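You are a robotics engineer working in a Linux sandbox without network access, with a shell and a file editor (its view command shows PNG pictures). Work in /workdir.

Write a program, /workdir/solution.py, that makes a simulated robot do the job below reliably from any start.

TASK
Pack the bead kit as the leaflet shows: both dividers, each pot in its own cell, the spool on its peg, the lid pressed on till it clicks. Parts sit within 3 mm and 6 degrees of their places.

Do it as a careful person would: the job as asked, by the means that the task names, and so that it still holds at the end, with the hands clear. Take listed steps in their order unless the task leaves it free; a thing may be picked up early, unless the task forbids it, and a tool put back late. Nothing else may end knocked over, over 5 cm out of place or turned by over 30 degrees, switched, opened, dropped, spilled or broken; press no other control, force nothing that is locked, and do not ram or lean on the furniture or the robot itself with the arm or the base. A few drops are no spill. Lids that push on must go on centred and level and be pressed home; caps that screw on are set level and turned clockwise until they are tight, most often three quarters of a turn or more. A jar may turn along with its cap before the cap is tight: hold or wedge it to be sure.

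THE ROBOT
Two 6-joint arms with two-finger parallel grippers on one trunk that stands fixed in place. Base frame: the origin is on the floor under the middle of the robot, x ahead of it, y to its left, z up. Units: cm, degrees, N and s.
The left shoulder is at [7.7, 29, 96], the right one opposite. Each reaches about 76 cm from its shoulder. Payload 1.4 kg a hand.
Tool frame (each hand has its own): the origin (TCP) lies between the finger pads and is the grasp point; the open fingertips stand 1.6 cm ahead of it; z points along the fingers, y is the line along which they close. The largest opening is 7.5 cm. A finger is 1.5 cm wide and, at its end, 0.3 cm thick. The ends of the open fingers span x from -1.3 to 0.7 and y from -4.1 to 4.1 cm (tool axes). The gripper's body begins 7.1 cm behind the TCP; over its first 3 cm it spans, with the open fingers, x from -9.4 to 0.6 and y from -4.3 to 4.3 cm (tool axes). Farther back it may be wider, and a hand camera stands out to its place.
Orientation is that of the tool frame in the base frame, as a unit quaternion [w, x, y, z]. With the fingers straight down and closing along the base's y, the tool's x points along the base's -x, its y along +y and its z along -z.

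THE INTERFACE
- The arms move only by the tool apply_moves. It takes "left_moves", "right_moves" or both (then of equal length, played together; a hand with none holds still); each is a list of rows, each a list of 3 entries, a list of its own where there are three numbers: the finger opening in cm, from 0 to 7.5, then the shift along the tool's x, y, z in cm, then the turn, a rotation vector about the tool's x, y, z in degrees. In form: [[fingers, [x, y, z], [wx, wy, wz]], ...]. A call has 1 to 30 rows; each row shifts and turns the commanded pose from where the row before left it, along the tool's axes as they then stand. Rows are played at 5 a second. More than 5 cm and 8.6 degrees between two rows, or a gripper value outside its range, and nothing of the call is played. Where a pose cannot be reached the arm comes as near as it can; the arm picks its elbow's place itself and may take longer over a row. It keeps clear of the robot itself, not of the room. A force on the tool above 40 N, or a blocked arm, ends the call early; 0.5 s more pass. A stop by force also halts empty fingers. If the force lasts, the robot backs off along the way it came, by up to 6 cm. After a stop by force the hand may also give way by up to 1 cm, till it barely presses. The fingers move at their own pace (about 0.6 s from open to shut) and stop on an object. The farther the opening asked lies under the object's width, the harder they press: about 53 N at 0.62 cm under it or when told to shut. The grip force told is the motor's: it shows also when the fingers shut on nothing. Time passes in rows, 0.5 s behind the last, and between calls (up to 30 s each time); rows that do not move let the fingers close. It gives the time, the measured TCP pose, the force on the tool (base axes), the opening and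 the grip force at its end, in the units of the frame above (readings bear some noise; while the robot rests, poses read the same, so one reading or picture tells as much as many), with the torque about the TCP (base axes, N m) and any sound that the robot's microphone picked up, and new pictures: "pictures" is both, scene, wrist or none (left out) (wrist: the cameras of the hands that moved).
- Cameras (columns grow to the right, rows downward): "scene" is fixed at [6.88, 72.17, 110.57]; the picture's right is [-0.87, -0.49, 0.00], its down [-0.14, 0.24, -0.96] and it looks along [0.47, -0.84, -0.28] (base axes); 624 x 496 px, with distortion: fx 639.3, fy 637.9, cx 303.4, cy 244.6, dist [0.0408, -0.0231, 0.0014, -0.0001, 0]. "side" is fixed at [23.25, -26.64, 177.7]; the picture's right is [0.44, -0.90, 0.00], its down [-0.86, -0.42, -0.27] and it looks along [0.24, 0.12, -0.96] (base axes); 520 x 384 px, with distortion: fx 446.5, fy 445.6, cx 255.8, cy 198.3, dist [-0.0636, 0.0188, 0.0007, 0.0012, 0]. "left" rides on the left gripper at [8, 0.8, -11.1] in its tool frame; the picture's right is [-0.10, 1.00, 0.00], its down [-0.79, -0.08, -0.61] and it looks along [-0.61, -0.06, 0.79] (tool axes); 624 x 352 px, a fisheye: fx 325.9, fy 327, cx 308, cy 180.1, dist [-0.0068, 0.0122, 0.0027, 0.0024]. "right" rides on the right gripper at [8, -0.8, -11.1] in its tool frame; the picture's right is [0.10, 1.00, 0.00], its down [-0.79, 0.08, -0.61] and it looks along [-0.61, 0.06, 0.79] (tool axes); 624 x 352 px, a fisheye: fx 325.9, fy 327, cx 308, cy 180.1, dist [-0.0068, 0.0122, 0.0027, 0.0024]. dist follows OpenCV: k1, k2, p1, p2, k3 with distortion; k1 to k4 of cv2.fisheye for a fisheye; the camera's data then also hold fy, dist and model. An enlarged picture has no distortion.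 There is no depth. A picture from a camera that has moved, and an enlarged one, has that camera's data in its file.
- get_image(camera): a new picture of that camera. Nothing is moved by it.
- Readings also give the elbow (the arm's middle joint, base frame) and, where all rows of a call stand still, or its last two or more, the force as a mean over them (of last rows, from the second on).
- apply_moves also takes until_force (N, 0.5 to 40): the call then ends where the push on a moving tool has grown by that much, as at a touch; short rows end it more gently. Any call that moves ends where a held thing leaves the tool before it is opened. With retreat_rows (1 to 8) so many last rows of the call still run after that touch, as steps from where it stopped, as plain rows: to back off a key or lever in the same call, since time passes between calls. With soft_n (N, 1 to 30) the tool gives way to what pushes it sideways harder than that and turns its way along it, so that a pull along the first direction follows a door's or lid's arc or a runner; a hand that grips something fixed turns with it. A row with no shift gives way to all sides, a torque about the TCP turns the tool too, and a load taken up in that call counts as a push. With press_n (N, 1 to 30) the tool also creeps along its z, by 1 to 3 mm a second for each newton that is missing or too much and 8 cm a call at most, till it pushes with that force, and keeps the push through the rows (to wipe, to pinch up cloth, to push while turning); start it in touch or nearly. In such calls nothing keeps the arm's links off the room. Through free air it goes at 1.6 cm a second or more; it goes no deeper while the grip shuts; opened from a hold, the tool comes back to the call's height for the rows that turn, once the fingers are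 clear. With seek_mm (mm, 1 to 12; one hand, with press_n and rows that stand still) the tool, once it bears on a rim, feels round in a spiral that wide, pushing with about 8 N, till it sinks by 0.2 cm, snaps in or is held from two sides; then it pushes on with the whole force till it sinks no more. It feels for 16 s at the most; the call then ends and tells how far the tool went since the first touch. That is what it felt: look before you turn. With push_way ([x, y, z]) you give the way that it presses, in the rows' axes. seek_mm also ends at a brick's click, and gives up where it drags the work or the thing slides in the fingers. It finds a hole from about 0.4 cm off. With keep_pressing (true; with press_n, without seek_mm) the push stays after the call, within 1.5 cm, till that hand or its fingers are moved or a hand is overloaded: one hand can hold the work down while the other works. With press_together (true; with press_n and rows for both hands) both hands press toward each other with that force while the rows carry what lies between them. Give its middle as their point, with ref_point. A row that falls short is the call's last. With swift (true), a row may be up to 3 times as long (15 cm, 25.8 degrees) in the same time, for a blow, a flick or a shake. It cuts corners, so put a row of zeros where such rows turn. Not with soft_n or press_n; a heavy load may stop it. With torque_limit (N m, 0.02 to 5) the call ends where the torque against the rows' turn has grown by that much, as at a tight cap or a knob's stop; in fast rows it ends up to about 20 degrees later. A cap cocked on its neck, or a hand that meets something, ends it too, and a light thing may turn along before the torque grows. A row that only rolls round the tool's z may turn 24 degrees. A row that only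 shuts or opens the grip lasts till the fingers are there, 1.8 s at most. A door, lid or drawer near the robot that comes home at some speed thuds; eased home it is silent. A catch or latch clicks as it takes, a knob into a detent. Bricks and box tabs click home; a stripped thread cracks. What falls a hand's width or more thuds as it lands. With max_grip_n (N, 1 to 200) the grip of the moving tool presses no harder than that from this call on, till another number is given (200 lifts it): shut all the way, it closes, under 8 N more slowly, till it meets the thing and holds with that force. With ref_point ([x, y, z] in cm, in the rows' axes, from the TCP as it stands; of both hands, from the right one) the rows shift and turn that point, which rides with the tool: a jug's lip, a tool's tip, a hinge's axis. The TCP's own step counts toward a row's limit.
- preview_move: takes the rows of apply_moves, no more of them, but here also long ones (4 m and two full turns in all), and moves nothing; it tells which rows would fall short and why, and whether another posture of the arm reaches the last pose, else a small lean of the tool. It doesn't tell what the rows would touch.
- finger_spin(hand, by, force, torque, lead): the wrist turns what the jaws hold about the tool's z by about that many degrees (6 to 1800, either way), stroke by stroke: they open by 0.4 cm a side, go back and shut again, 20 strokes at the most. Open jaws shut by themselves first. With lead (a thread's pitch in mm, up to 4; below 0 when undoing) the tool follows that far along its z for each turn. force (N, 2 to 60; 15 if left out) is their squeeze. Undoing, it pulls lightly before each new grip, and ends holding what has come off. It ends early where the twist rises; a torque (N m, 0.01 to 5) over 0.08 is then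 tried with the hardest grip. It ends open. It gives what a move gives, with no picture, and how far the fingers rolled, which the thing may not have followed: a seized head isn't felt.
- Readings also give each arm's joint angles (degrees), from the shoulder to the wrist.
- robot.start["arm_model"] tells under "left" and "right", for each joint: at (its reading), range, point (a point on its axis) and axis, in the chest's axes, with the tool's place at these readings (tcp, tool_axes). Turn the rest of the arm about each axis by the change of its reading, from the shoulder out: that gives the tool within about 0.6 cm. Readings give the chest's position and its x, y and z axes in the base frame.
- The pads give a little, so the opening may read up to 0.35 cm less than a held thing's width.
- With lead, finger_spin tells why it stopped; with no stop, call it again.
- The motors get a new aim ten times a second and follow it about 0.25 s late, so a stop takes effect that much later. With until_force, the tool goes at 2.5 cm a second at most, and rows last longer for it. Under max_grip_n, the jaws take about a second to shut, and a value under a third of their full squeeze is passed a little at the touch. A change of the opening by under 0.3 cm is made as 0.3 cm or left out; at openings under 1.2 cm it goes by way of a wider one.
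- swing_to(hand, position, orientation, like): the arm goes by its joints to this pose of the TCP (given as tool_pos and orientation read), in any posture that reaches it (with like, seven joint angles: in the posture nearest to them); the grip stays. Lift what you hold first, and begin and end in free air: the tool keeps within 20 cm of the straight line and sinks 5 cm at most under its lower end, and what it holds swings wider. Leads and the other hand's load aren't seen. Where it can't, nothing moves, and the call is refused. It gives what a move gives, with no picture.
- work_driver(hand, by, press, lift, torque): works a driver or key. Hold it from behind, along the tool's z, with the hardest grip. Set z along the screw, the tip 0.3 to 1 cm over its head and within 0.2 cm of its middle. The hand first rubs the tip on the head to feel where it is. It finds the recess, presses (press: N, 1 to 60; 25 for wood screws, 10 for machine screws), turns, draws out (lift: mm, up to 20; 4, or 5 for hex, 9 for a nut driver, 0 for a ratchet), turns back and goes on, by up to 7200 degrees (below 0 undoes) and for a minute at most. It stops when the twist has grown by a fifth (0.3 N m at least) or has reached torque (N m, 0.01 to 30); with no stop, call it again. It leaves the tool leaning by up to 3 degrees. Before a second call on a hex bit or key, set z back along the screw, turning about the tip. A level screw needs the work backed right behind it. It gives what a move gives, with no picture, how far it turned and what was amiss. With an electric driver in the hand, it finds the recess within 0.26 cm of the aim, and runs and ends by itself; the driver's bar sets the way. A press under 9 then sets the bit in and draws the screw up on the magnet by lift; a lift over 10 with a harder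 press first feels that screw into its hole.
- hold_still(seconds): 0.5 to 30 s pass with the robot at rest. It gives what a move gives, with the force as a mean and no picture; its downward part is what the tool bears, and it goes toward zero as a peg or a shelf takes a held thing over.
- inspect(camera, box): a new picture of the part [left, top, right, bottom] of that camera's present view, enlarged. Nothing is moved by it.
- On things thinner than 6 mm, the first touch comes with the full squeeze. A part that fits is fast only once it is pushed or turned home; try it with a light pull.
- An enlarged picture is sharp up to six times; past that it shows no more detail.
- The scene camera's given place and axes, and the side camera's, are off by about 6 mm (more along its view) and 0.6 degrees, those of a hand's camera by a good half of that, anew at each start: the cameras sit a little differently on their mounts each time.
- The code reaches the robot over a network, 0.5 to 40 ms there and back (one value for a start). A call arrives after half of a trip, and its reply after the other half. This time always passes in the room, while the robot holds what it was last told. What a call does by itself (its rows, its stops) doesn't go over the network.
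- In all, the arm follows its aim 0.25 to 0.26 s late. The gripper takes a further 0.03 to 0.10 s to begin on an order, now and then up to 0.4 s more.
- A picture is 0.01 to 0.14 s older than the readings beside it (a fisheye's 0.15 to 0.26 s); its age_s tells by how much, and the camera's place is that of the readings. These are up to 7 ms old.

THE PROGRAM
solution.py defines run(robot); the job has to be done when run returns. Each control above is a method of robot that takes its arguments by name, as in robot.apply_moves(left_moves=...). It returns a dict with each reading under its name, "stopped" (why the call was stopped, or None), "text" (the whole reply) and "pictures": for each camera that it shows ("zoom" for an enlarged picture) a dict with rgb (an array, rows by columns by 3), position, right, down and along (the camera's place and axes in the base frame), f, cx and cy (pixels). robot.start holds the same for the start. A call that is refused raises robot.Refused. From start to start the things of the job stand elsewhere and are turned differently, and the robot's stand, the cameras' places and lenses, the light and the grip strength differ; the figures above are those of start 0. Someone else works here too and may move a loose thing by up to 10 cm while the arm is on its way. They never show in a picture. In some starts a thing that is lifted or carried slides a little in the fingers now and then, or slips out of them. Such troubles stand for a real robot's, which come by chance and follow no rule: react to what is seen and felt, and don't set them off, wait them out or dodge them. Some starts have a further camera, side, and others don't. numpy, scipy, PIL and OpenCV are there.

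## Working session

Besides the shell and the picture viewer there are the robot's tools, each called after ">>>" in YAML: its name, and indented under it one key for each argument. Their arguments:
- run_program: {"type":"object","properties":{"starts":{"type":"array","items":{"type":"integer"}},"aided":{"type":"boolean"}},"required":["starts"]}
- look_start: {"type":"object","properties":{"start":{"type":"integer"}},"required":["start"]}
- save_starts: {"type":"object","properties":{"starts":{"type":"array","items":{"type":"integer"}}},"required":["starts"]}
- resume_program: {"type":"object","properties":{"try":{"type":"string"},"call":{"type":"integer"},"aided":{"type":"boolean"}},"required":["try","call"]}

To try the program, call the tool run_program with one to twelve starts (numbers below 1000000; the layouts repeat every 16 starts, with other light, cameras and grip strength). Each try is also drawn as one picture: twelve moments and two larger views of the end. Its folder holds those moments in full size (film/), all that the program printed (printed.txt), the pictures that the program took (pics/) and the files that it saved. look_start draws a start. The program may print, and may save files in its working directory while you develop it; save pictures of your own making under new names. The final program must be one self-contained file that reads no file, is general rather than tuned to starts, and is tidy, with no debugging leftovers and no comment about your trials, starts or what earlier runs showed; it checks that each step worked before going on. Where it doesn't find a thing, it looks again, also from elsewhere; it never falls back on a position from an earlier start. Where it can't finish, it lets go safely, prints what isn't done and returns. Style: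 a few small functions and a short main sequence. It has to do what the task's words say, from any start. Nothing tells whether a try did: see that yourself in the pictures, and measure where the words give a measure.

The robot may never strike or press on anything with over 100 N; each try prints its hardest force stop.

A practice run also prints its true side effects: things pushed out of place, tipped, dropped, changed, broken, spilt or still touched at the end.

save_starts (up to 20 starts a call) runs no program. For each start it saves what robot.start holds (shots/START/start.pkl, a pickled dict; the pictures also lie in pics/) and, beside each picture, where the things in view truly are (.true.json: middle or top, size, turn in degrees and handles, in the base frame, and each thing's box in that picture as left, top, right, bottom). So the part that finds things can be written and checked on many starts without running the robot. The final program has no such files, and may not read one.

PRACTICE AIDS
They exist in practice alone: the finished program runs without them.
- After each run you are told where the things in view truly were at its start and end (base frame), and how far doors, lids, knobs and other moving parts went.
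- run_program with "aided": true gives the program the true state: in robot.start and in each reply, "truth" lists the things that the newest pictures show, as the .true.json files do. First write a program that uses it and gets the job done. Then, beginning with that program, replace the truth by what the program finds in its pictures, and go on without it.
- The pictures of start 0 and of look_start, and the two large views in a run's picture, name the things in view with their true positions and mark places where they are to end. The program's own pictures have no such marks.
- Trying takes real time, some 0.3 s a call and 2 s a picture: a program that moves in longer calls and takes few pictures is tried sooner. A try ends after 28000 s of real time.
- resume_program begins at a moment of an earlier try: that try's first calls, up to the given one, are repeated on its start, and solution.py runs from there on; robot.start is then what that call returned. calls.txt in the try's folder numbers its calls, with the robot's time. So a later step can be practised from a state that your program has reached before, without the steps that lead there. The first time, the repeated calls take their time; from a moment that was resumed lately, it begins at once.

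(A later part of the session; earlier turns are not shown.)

View /workdir/dev/sheet_side.png

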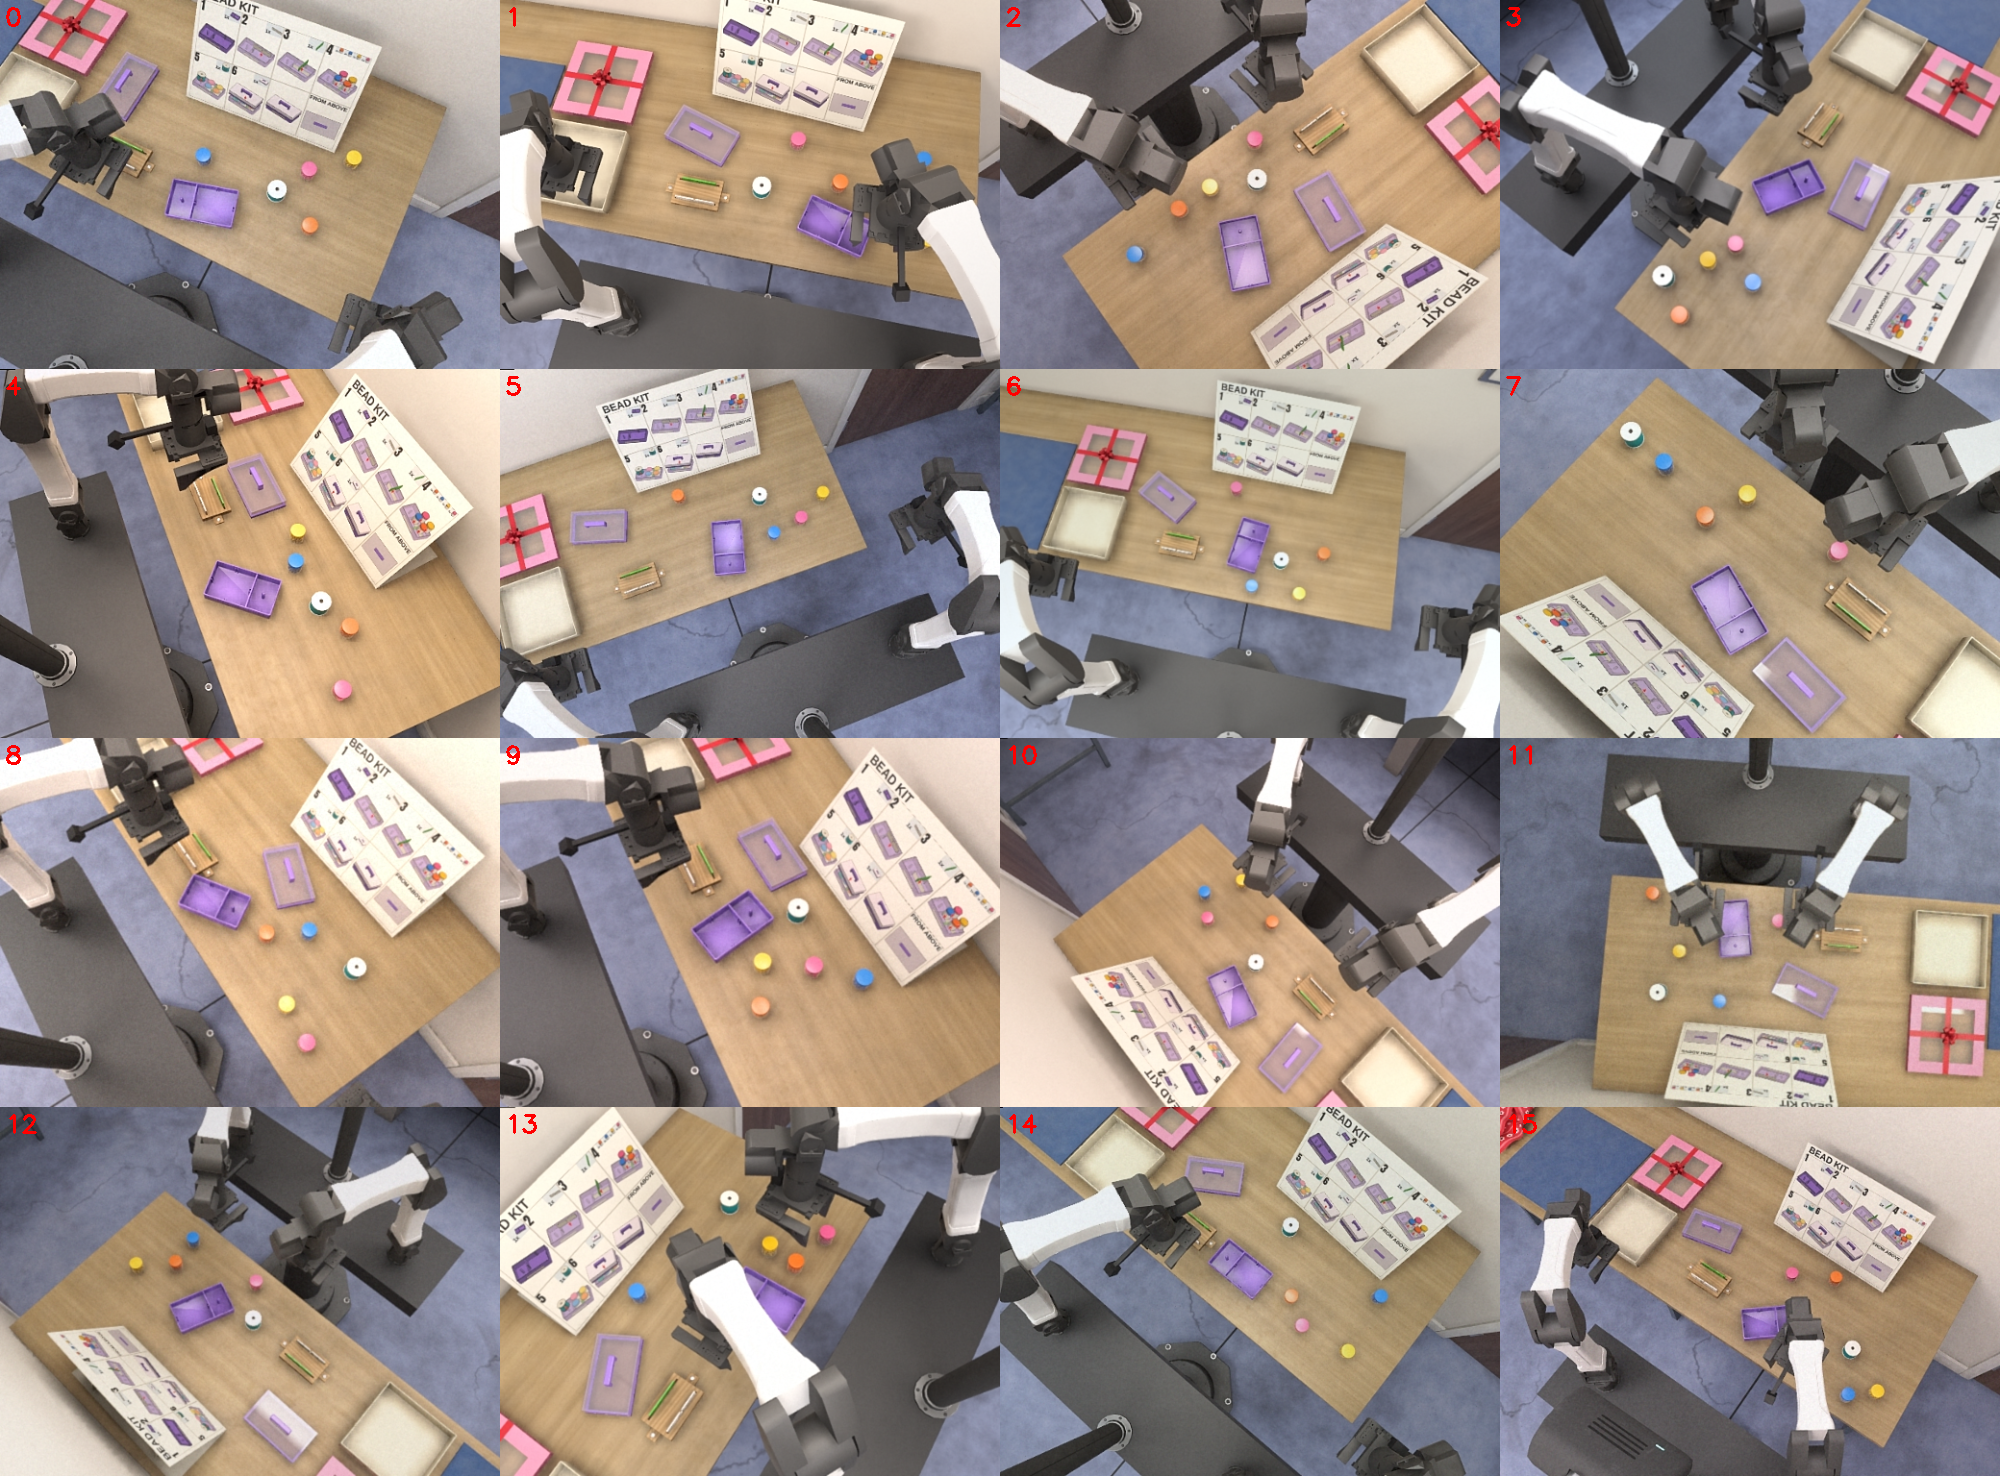

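View /workdir/dev/sheet_scene.png

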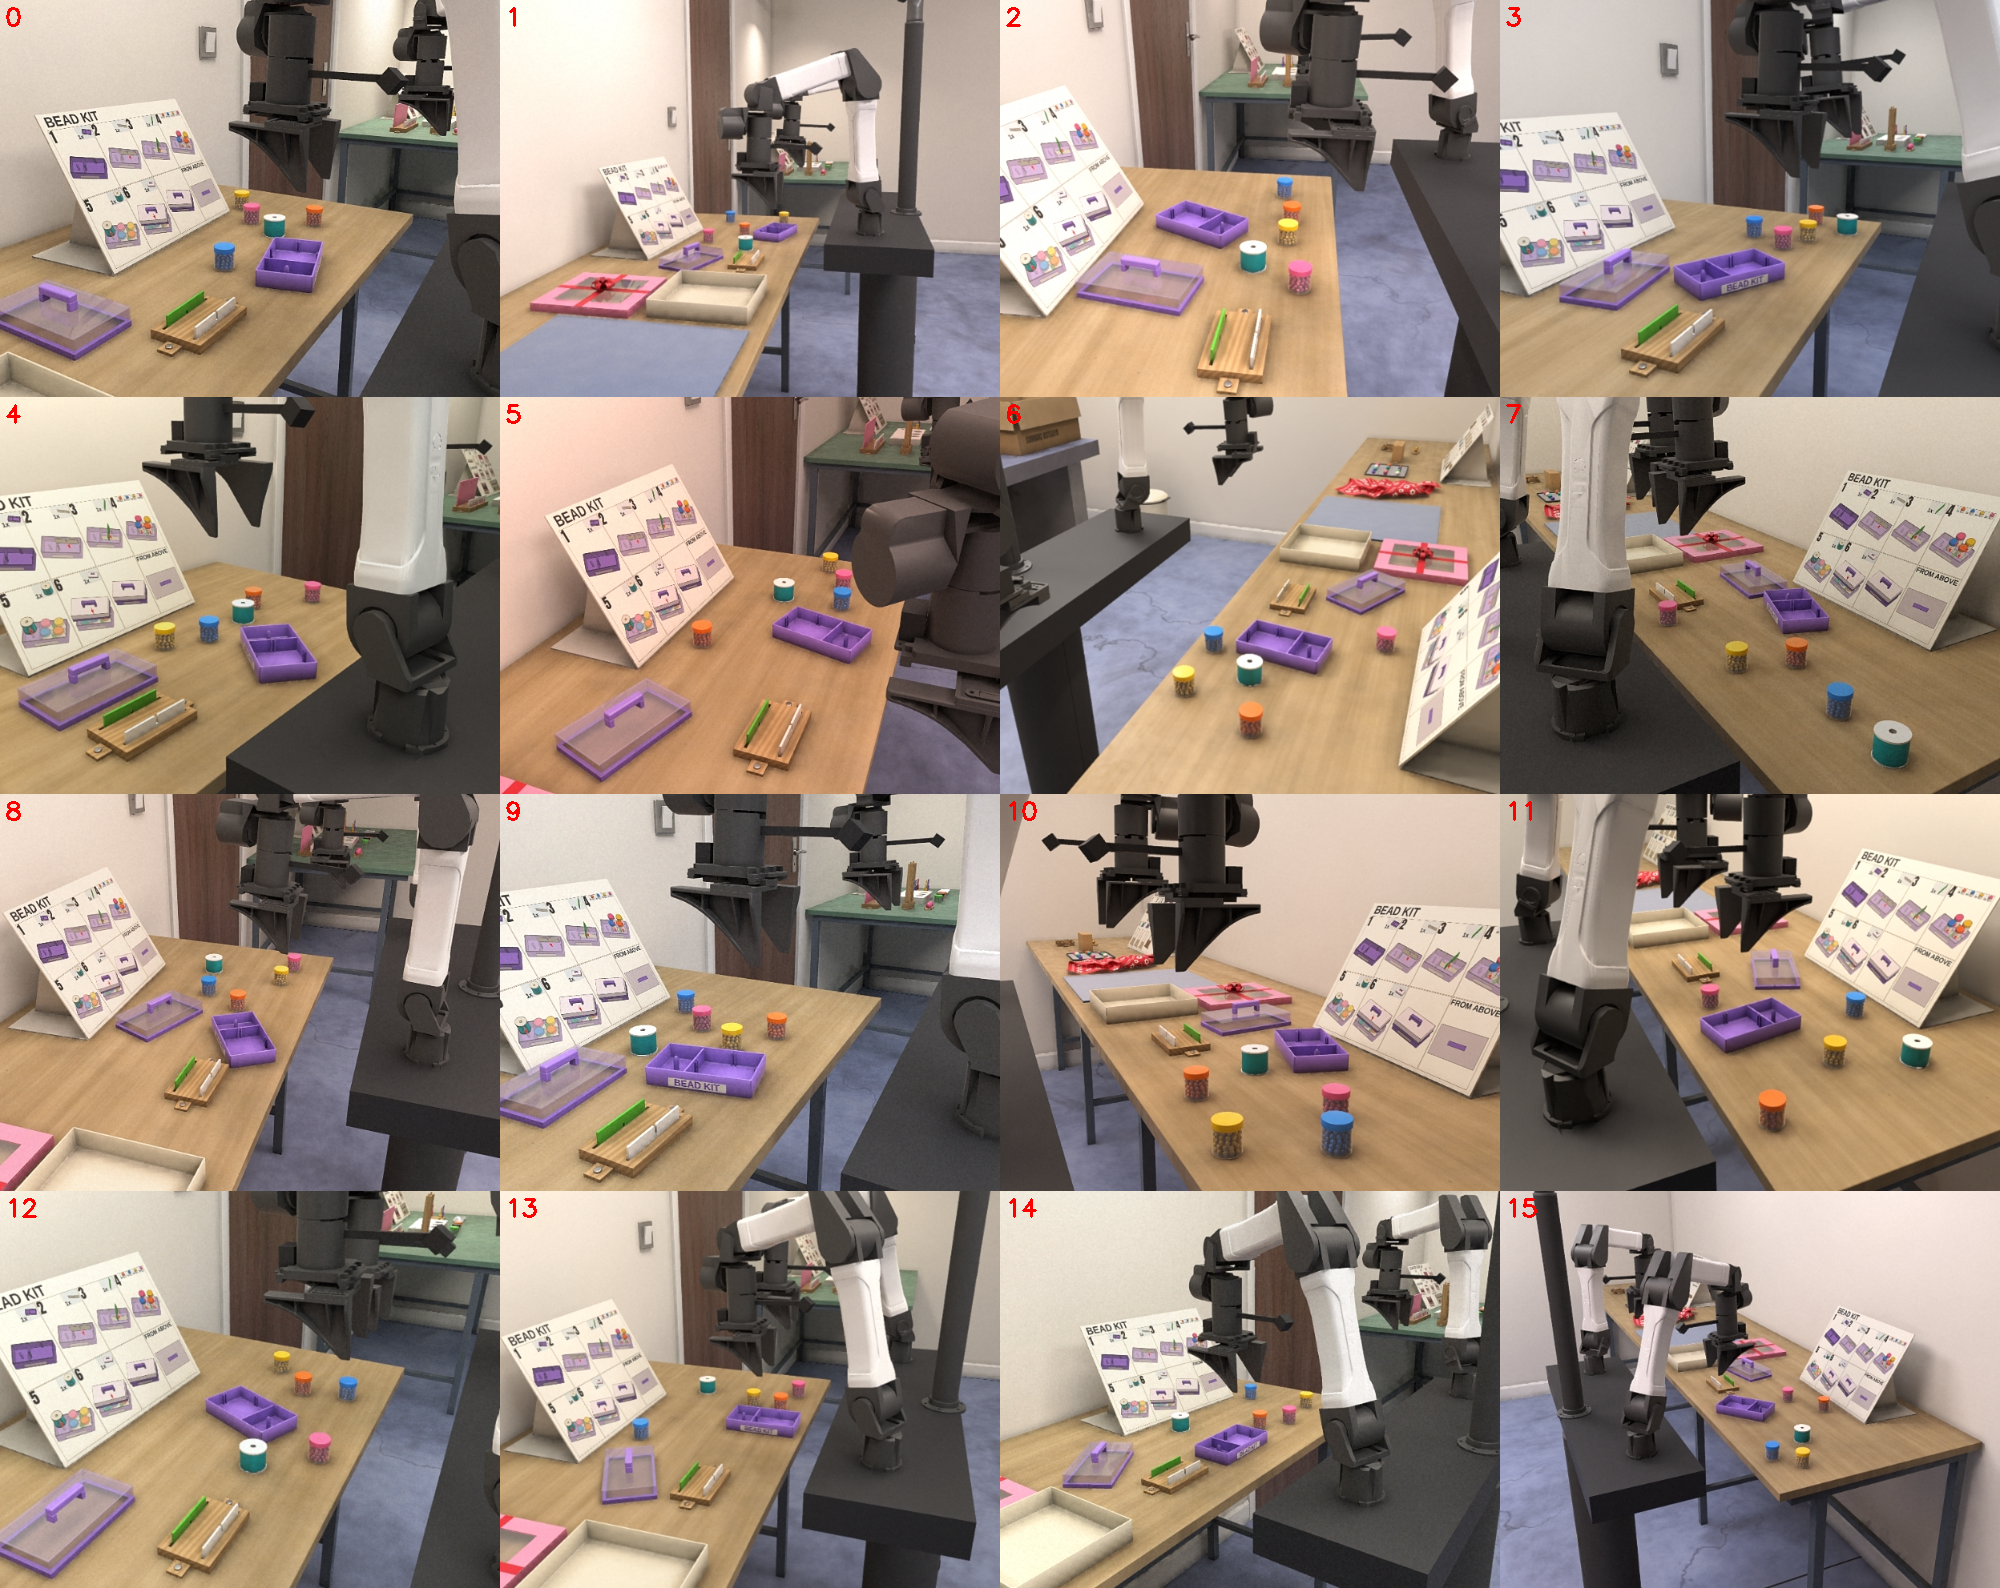

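```bash
cd /workdir; cat > solution.py <<'E'
import numpy as np, pickle
def run(robot):
    print([a for a in dir(robot) if not a.startswith('_')])
    r=robot.inspect(camera='side',box=[190,0,400,160]); print(r['text']); print({k:v for k,v in r['pictures']['zoom'].items() if k!='rgb'}, r['pictures']['zoom']['rgb'].shape)
    for b in ([195,0,300,80],[290,10,400,100],[190,45,290,130],[270,70,380,160],[165,175,255,245]):
        r=robot.inspect(camera='side',box=b);print(r['pictures']['zoom']['rgb'].shape, r['pictures']['zoom']['f'])
    for b in ([310,285,415,375],[185,350,310,450],[0,340,170,460],[255,225,410,345]):
        r=robot.inspect(camera='scene',box=b);print(r['pictures']['zoom']['rgb'].shape, r['pictures']['zoom']['f'])
    for b in ([100,70,270,200],[300,90,450,190]):
        r=robot.inspect(camera='left',box=b);print(r['pictures']['zoom']['rgb'].shape, {k:v for k,v in r['pictures']['zoom'].items() if k!='rgb'})
    print(robot.start.get('truth'))
E
```

```text
(no output)
```

>>> run_program:
  starts: [0]
  aided: true

```text
start 0: the program ran to its end; ended at 0 s after 12 calls; force stops 0; side effects: none; picture: runs/003_start0/film.png
truly, at the start (base frame, cm): purple bead case middle [41.4, -5.7, 75.5], turned -75.0 degrees; long divider middle [41.7, 18.5, 75.8], turned -90.0 degrees; short divider middle [46.7, 18.5, 75.8], turned -90.0 degrees; pink bead pot middle [60.4, -25.6, 76.1], turned -76.0 degrees; yellow bead pot middle [68.0, -34.4, 76.1], turned 159.0 degrees; blue bead pot middle [52.1, -0.5, 76.1], turned 0.0 degrees; orange bead pot middle [47.6, -31.4, 76.1], turned -56.0 degrees; elastic cord spool middle [52.2, -20.7, 76.0], turned -84.0 degrees; clear case lid middle [61.3, 28.1, 76.7], turned 179.0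 degrees
truly, at the end (base frame, cm): purple bead case middle [41.4, -5.7, 75.5], turned -75.0 degrees; long divider middle [41.7, 18.5, 75.8], turned -90.0 degrees; short divider middle [46.7, 18.5, 75.8], turned -90.0 degrees; pink bead pot middle [60.4, -25.6, 76.1], turned -76.0 degrees; yellow bead pot middle [68.0, -34.4, 76.1], turned 159.0 degrees; blue bead pot middle [52.1, -0.5, 76.1], turned 0.0 degrees; orange bead pot middle [47.6, -31.4, 76.1], turned -56.0 degrees; elastic cord spool middle [52.2, -20.7, 76.0], turned -84.0 degrees; clear case lid middle [61.3, 28.1, 76.7], turned 179.0 degrees
['Refused', 'start']
2.35 times; it has an f, cx and cy of its own
{'position': array([ 23.25, -26.64, 177.7 ]), 'right': array([ 0.439 , -0.8985,  0.    ]), 'down': array([-0.8649, -0.4225, -0.2711]), 'along': array([ 0.2436,  0.119 , -0.9625]), 'f': 1048.9, 'cx': 166.2, 'cy': 475.4, 'age_s': 0.023} (385, 520, 3)
(385, 520, 3) 2085.8
(385, 520, 3) 1846.6
(385, 520, 3) 1988.2
(385, 520, 3) 1881.4
(385, 520, 3) 2443.2
(497, 624, 3) 3530.6
(497, 624, 3) 3192.9
(497, 624, 3) 2372.4
(497, 624, 3) 2575.4
(624, 624, 3) {'position': array([ 23.21,  12.82, 107.41]), 'right': array([0.0942, 0.9955, 0.0079]), 'down': array([ 0.7853, -0.0791,  0.6141]), 'along': array([ 0.6119, -0.0517, -0.7892]), 'f': 944.3, 'cx': 734.4, 'cy': 471.9, 'age_s': 0.169}
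(624, 624, 3) {'position': array([ 23.21,  12.82, 107.41]), 'right': array([0.0942, 0.9955, 0.0079]), 'down': array([ 0.7853, -0.0791,  0.6141]), 'along': array([ 0.6119, -0.0517, -0.7892]), 'f': 1237.1, 'cx': 30.8, 'cy': 479.6, 'age_s': 0.189}
[{'name': 'purple bead case', 'centre': [41.4, -5.7, 75.5], 'size': [16.6, 9.4, 3.0], 'yaw': -75.0, 'tilt': 0, 'foot_top_z': [74.0, 77.0]}, {'name': 'long divider', 'centre': [41.7, 18.5, 75.8], 'size': [9.9, 0.3, 2.4], 'yaw': -90.0, 'tilt': 0, 'foot_top_z': [74.6, 77.0]}, {'name': 'short divider', 'centre': [46.7, 18.5, 75.8], 'size': [8.7, 0.3, 2.4], 'yaw': -90.0, 'tilt': 0, 'foot_top_z': [74.6, 77.0]}, {'name': 'pink bead pot', 'centre': [60.4, -25.6, 76.1], 'size': [3.8, 3.8, 4.2], 'yaw': -76.0, 'tilt': 0, 'foot_top_z': [74.0, 78.2]}, {'name': 'yellow bead pot', 'centre': [68.0, -34.4, 76.1], 'size': [3.8, 3.8, 4.2], 'yaw': 159.0, 'tilt': 0, 'foot_top_z': [74.0, 78.2]}, {'name': 'blue bead pot', 'centre': [52.1, -0.5, 76.1], 'size': [3.8, 3.8, 4.2], 'yaw': 0.0, 'tilt': 0, 'foot_top_z': [74.0, 78.2]}, {'name': 'orange bead pot', 'centre': [47.6, -31.4, 76.1], 'size': [3.8, 3.8, 4.2], 'yaw': -56.0, 'tilt': 0, 'foot_top_z': [74.0, 78.2]}, {'name': 'elastic cord spool', 'centre': [52.2, -20.7, 76.0], 'size': [4.6, 4.6, 4.0], 'yaw': -84.0, 'tilt': 0, 'foot_top_z': [74.0, 78.0]}, {'name': 'clear case lid', 'centre': [61.3, 28.1, 76.7], 'size': [17.2, 10.0, 5.4], 'yaw': 179.0, 'tilt': 0, 'foot_top_z': [74.0, 79.4]}]
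```

```bash
cd /workdir; ls -R runs/003_start0; cat runs/003_start0/calls.txt; cat > dev/mont.py <<'E'
import sys,cv2,numpy as np
def mont(out,files,cols=3,w=None):
    ims=[cv2.imread(f) if isinstance(f,str) else f for f in files]
    if w: ims=[cv2.resize(i,(w,int(i.shape[0]*w/i.shape[1])),interpolation=cv2.INTER_AREA if w<i.shape[1] else cv2.INTER_CUBIC) for i in ims]
    H=max(i.shape[0] for i in ims);W=max(i.shape[1] for i in ims)
    rows=(len(ims)+cols-1)//cols
    o=np.zeros((rows*H,cols*W,3),np.uint8)
    for k,i in enumerate(ims):
        o[k//cols*H:k//cols*H+i.shape[0],k%cols*W:k%cols*W+i.shape[1]]=i
        if isinstance(files[k],str): cv2.putText(o,files[k].split('/')[-1][:-4],(k%cols*W+3,k//cols*H+14),0,0.5,(0,0,255),1)
    cv2.imwrite(out,o)
if __name__=='__main__':
    mont(sys.argv[1],sys.argv[4:],int(sys.argv[2]),int(sys.argv[3]))
E
python3 dev/mont.py dev/a.png 3 0 $(ls runs/003_start0/pics/*zoom*.png | head -6); python3 dev/mont.py dev/b.png 3 0 $(ls runs/003_start0/pics/*zoom*.png | tail -6)
```

```text
runs/003_start0:
calls.txt
film
film.png
pics
printed.txt
solution.py

runs/003_start0/film:
00_0s.png
01_0s.png
02_0s.png
03_0s.png
04_0s.png
05_0s.png
06_0s.png
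07_0s.png
08_0s.png
09_0s.png
10_0s.png
11_0s.png

runs/003_start0/pics:
000_left.json
000_left.png
000_right.json
000_right.png
000_scene.json
000_scene.png
000_side.json
000_side.png
001_zoom.json
001_zoom.png
002_zoom.json
002_zoom.png
003_zoom.json
003_zoom.png
004_zoom.json
004_zoom.png
005_zoom.json
005_zoom.png
006_zoom.json
006_zoom.png
007_zoom.json
007_zoom.png
008_zoom.json
008_zoom.png
009_zoom.json
009_zoom.png
010_zoom.json
010_zoom.png
011_zoom.json
011_zoom.png
012_zoom.json
012_zoom.png
1 0.0 s inspect
2 0.1 s inspect
3 0.1 s inspect
4 0.1 s inspect
5 0.1 s inspect
6 0.1 s inspect
7 0.2 s inspect
8 0.2 s inspect
9 0.2 s inspect
10 0.2 s inspect
11 0.3 s inspect
12 0.3 s inspect
```

View /workdir/dev/a.png

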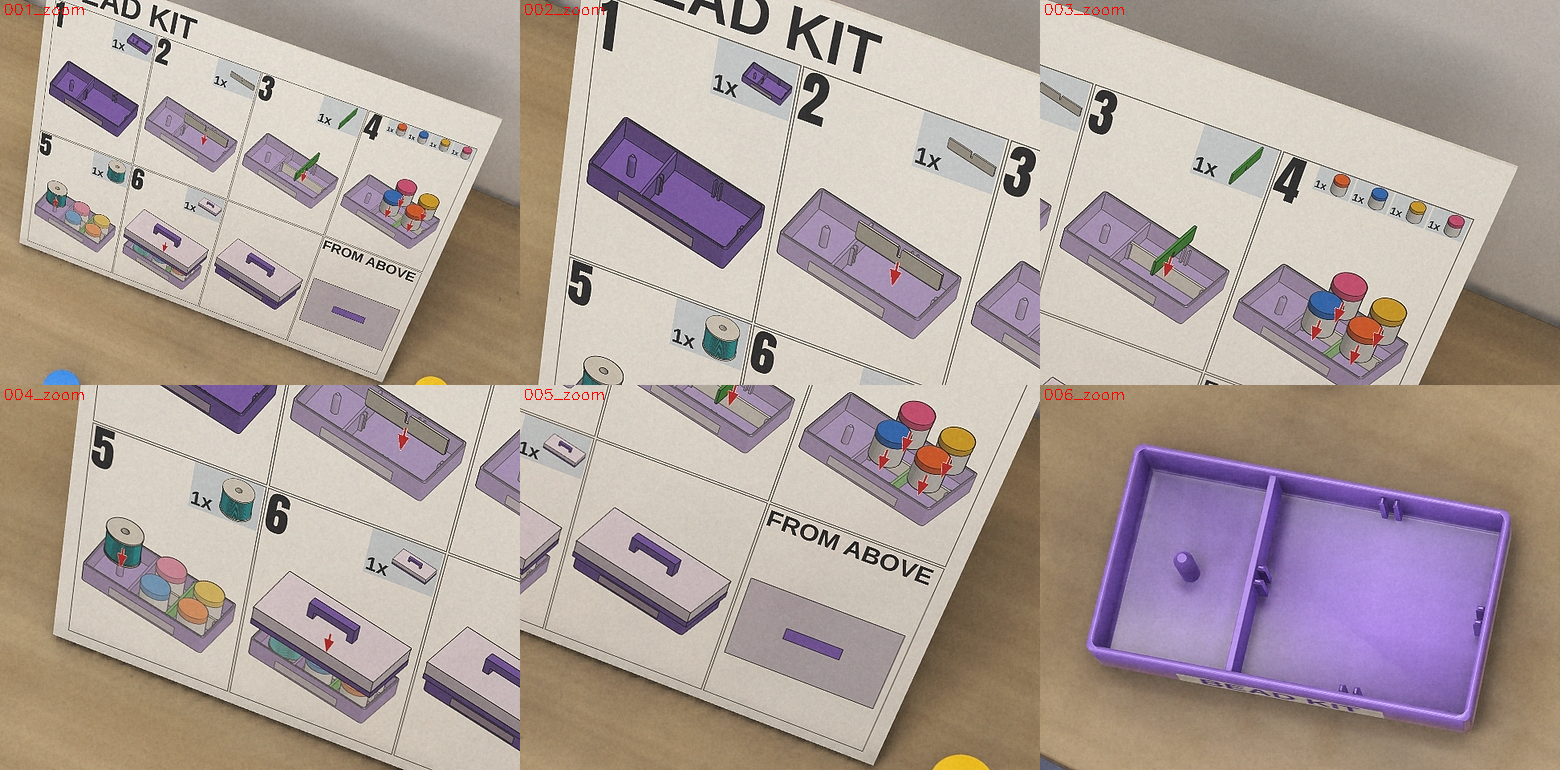

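View /workdir/dev/b.png

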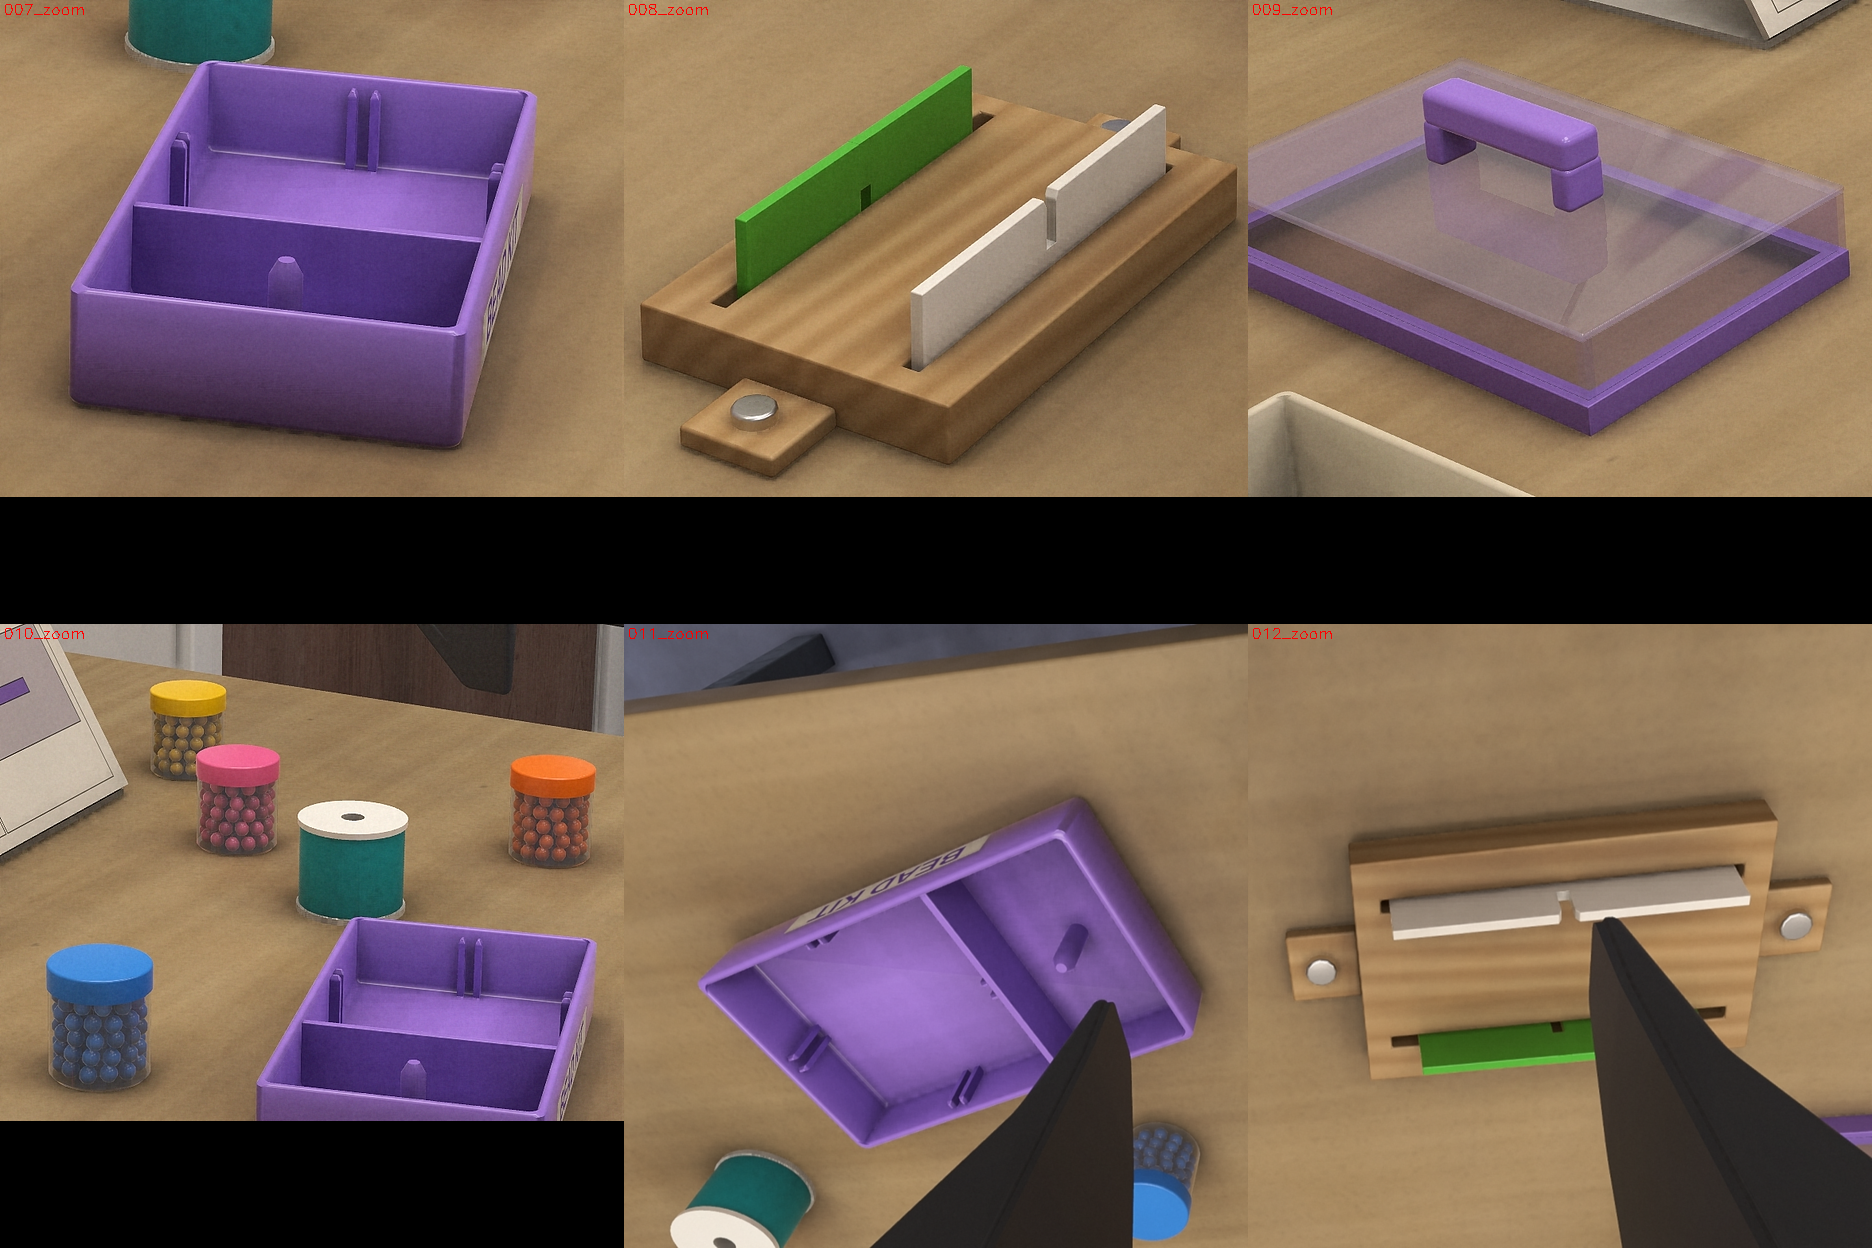

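View /workdir/runs/003_start0/film.png

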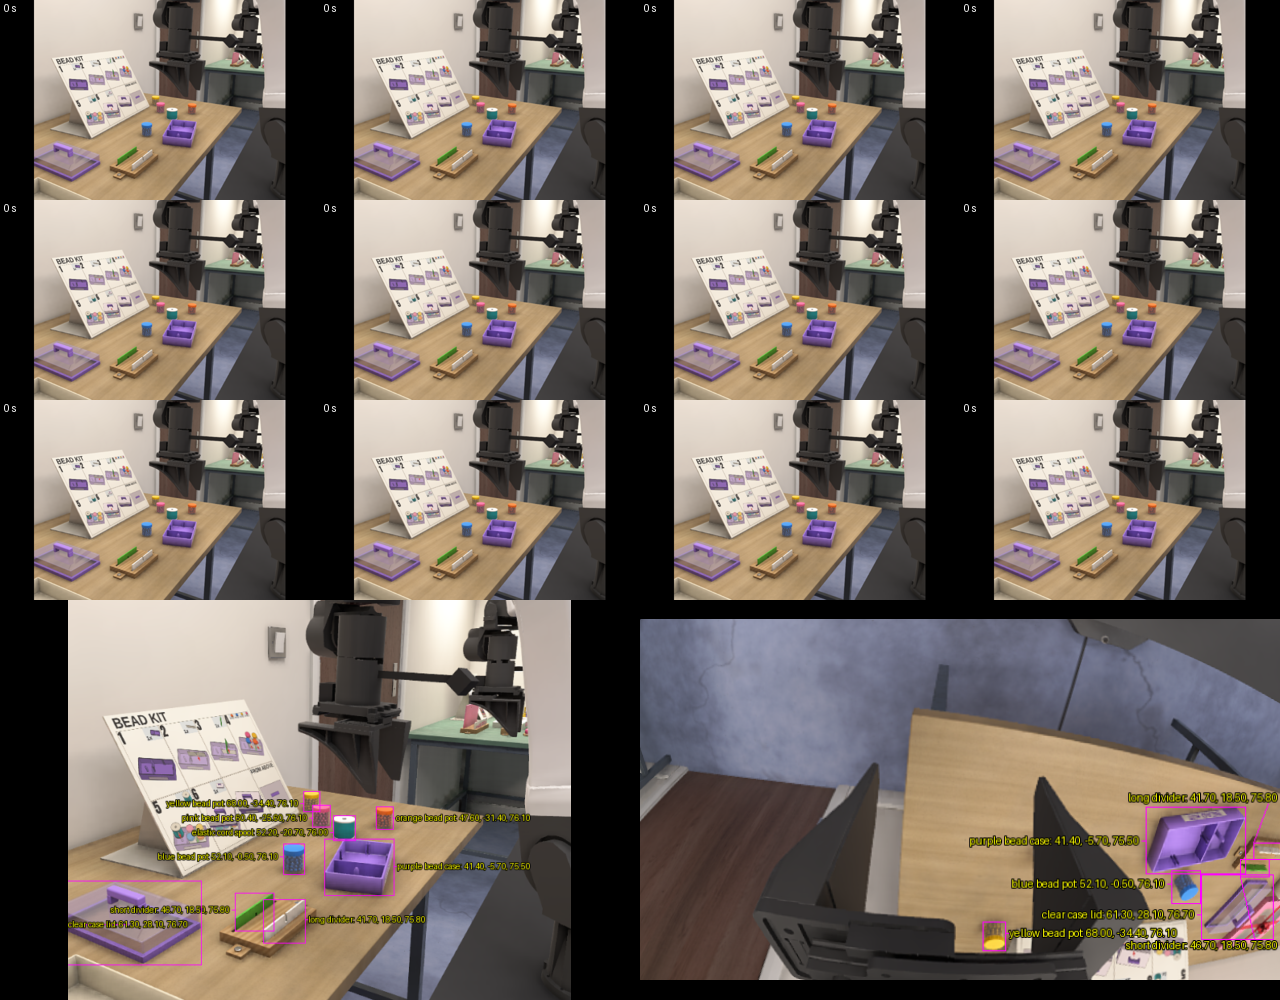

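```bash
cd /workdir; cat > dev/kin.py <<'E'
import numpy as np,pickle
from scipy.spatial.transform import Rotation as Rot
st=pickle.load(open('/workdir/shots/0/start.pkl','rb'))
J=[0,1,3,4,5,6]
class Arm:
    def __init__(s,side,st=st):
        m=st['arm_model'][side]; c=np.array(st['chest position'])
        s.q0=np.array(m['at'])[J]; s.rng=np.array(m['range'])[J]; s.pt=np.array(m['point'])[J]+c; s.ax=np.array(m['axis'])[J]
        s.ax/=np.linalg.norm(s.ax,axis=1)[:,None]
        s.T0=np.eye(4); s.T0[:3,:3]=Rot.from_matrix(np.array(m['tool_axes']).T).as_matrix(); s.T0[:3,3]=m['tcp']+c
    def fk(s,q,jac=False):
        T=np.eye(4); A=[];P=[]
        for a,p,d in zip(s.ax,s.pt,np.radians(q-s.q0)):
            A.append(T[:3,:3]@a);P.append(T[:3,:3]@p+T[:3,3])
            M=np.eye(4);M[:3,:3]=Rot.from_rotvec(a*d).as_matrix();M[:3,3]=p-M[:3,:3]@p
            T=T@M
        T=T@s.T0
        if jac:
            A=np.array(A);P=np.array(P)
            return T,np.vstack([np.cross(A,T[:3,3]-P).T,A.T])
        return T
    def ik(s,T,q=None):
        q=s.q0.copy() if q is None else q.copy()
        for i in range(60):
            F,Jm=s.fk(q,True)
            e=np.r_[T[:3,3]-F[:3,3],20*Rot.from_matrix(T[:3,:3]@F[:3,:3].T).as_rotvec()]
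            if np.linalg.norm(e)<0.01: break
            Jm[3:]*=20
            dq=np.degrees(np.linalg.solve(Jm.T@Jm+0.5*np.eye(6),Jm.T@e))
            dq*=min(1,20/np.abs(dq).max())
            q=np.clip(q+dq,s.rng[:,0],s.rng[:,1])
        return q,np.linalg.norm(e)
def tool(p,yaw,pitch=0,roll=0):
    T=np.eye(4);T[:3,:3]=Rot.from_euler('z',yaw,degrees=True).as_matrix()@np.diag([-1,1,-1.])@Rot.from_euler('YX',[-pitch,roll],degrees=True).as_matrix();T[:3,3]=p;return T
if __name__=='__main__':
    np.set_printoptions(precision=2,suppress=True)
    a=Arm('left')
    print(tool([0,0,0],0,30))
    print(a.fk(np.array([0,0,0,0,90,0.]))); print(a.fk(np.array([0,90,0,0,90,0.])))
    for z in (78,84):
      for yaw in (0,30,60,90,110):
        row=[]
        for pitch in (-20,-10,0,10,20,30,40,50):
            q=None;rs=[]
            for r in np.arange(25,80,1.0):
                q,e=a.ik(tool([6+r,30,z],yaw,pitch),q)
                if e<0.05: rs.append(r)
                else: q=None
            row.append((pitch,int(min(rs)),int(max(rs))) if rs else None)
        print(z,yaw,row)
E
python3 dev/kin.py
```

```text
[[-0.87  0.    0.5   0.  ]
 [ 0.    1.    0.    0.  ]
 [-0.5   0.   -0.87  0.  ]
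 [ 0.    0.    0.    1.  ]]
[[  1.     0.    -0.     6.39]
 [ -0.     1.    -0.    29.97]
 [  0.     0.     1.   170.91]
 [  0.     0.     0.     1.  ]]
[[ 0.    0.    1.   82.91]
 [-0.    1.   -0.   29.97]
 [-1.   -0.    0.   97.59]
 [ 0.    0.    0.    1.  ]]
78 0 [(-20, 25, 40), (-10, 25, 44), (0, 25, 48), (10, 25, 53), (20, 25, 57), (30, 25, 61), (40, 25, 65), (50, 26, 69)]
78 30 [(-20, 25, 41), (-10, 25, 45), (0, 25, 49), (10, 25, 53), (20, 25, 56), (30, 25, 60), (40, 25, 64), (50, 25, 67)]
78 60 [(-20, 25, 46), (-10, 25, 48), (0, 25, 51), (10, 25, 53), (20, 25, 55), (30, 25, 57), (40, 25, 59), (50, 25, 60)]
78 90 [(-20, 25, 52), (-10, 25, 52), (0, 25, 53), (10, 25, 53), (20, 25, 53), (30, 25, 52), (40, 25, 52), (50, 29, 50)]
78 110 [(-20, 25, 56), (-10, 25, 55), (0, 25, 54), (10, 25, 53), (20, 25, 51), (30, 48, 49), None, None]
84 0 [(-20, 25, 37), (-10, 25, 43), (0, 25, 47), (10, 25, 52), (20, 25, 56), (30, 25, 60), (40, 25, 64), (50, 25, 68)]
84 30 [(-20, 25, 39), (-10, 25, 44), (0, 25, 48), (10, 25, 52), (20, 25, 55), (30, 25, 59), (40, 25, 63), (50, 25, 66)]
84 60 [(-20, 25, 44), (-10, 25, 47), (0, 25, 49), (10, 25, 52), (20, 25, 54), (30, 25, 56), (40, 25, 58), (50, 25, 60)]
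84 90 [(-20, 25, 51), (-10, 25, 51), (0, 25, 52), (10, 25, 52), (20, 25, 51), (30, 25, 51), (40, 25, 50), (50, 29, 49)]
84 110 [(-20, 25, 55), (-10, 25, 54), (0, 25, 53), (10, 25, 51), (20, 25, 49), None, None, None]
```

```bash
cd /workdir; cat > dev/base.py <<'E'
import numpy as np, pickle, time, cv2
from scipy.spatial.transform import Rotation as Rot
np.set_printoptions(precision=2,suppress=True,linewidth=200)
def tool(p,yaw,pitch=0,roll=0):
    T=np.eye(4);T[:3,:3]=Rot.from_euler('z',yaw,degrees=True).as_matrix()@np.diag([-1,1,-1.])@Rot.from_euler('YX',[-pitch,roll],degrees=True).as_matrix();T[:3,3]=p;return T
def rpose(r,side):
    T=np.eye(4);w,x,y,z=r[side+'_orientation'];T[:3,:3]=Rot.from_quat([x,y,z,w]).as_matrix();T[:3,3]=r[side+'_tool_pos'];return T
def rows_to(A,B,g,step=3.0,n=None):
    rv=Rot.from_matrix(A[:3,:3].T@B[:3,:3]).as_rotvec(degrees=True); d=B[:3,3]-A[:3,3]
    n=n or int(max(1,np.ceil(np.linalg.norm(d)/step),np.ceil(np.linalg.norm(rv)/8)))
    out=[];R=A[:3,:3]
    for i in range(n):
        out.append([g,(R.T@d/n).tolist(),(rv/n).tolist()]);R=R@Rot.from_rotvec(rv/n,degrees=True).as_matrix()
    return out
LOG=[]
class H:
    def __init__(s,robot,side):
        s.r=robot;s.side=side;s.last=robot.start;s.cmd=rpose(s.last,side);s.g=s.last[side+'_gripper_width'] if s.last[side+'_gripper_width']<7.4 else 7.5
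    @property
    def T(s): return rpose(s.last,s.side)
    def go(s,T,g=None,step=3.0,n=None,still=0,tag='',**k):
        if g is not None: s.g=g
        rows=rows_to(s.cmd,T,s.g,step,n)+[[s.g,[0,0,0],[0,0,0]]]*still
        s.last=s.r.apply_moves(**{s.side+'_moves':rows},pictures='none',**k);s.cmd=T.copy()
        e=s.T[:3,3]-T[:3,3];er=Rot.from_matrix(s.T[:3,:3]@T[:3,:3].T).as_rotvec(degrees=True)
        print(tag,s.side,'t',s.last['time'],'cmd',T[:3,3],'err',e,er,'F',s.last[s.side+'_contact_force'],'w',s.last[s.side+'_gripper_width'],s.last['stopped'])
        return s.last
    def snap(s,tag,box=None,cam=None):
        t=time.time()
        r=s.r.inspect(camera=cam or s.side,box=box) if box else s.r.get_image(camera=cam or s.side)
        p=list(r['pictures'].values())[0]
        LOG.append(dict(tag=tag,side=s.side,cam=cam or s.side,pic=p,T=s.T,truth=r.get('truth'),w=s.last[s.side+'_gripper_width'],q=s.last[s.side+'_joint angles'],box=box))
        return p
def save(): pickle.dump(LOG,open('log.pkl','wb'))
E
cat dev/base.py > solution.py; cat >> solution.py <<'E'
def run(robot):
    t0=time.time()
    L=H(robot,'left');R=H(robot,'right')
    L.go(tool([30,30,96],0))
    print(L.last['text'])
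    R.go(tool([40,-8,90],15))
    R.snap('c');R.snap('c',[120,0,500,300])
    R.go(tool([42,-6,83],15))
    R.snap('c');R.snap('c',[100,0,520,300])
    T=R.cmd.copy()
    for ax in (0,1,2):
        for d in [0.1]*8+[-0.1]*12+[0.4]:
            T=T.copy();T[ax,3]+=d;R.go(T,tag='ax%d'%ax)
    R.go(T,still=10)
    R.go(tool([42,-6,83],105));R.snap('c');R.snap('c',[100,0,520,300])
    R.go(tool([42,-6,83],-60));R.snap('c');R.snap('c',[100,0,520,300])
    R.go(tool([42,-6,83],30,30));R.snap('c');R.snap('c',[100,0,520,300])
    R.go(tool([42,-6,83],105,30));R.snap('c');R.snap('c',[100,0,520,300])
    R.go(tool([42,-6,90],15))
    for g in (7.5,5,3,1.5,0):
        R.go(R.cmd,g,still=3);R.snap('g');R.snap('g',[150,60,470,300])
    R.snap('s',[230,100,430,300],'scene')
    print('real',time.time()-t0)
    save()
E
```

```text
(no output)
```

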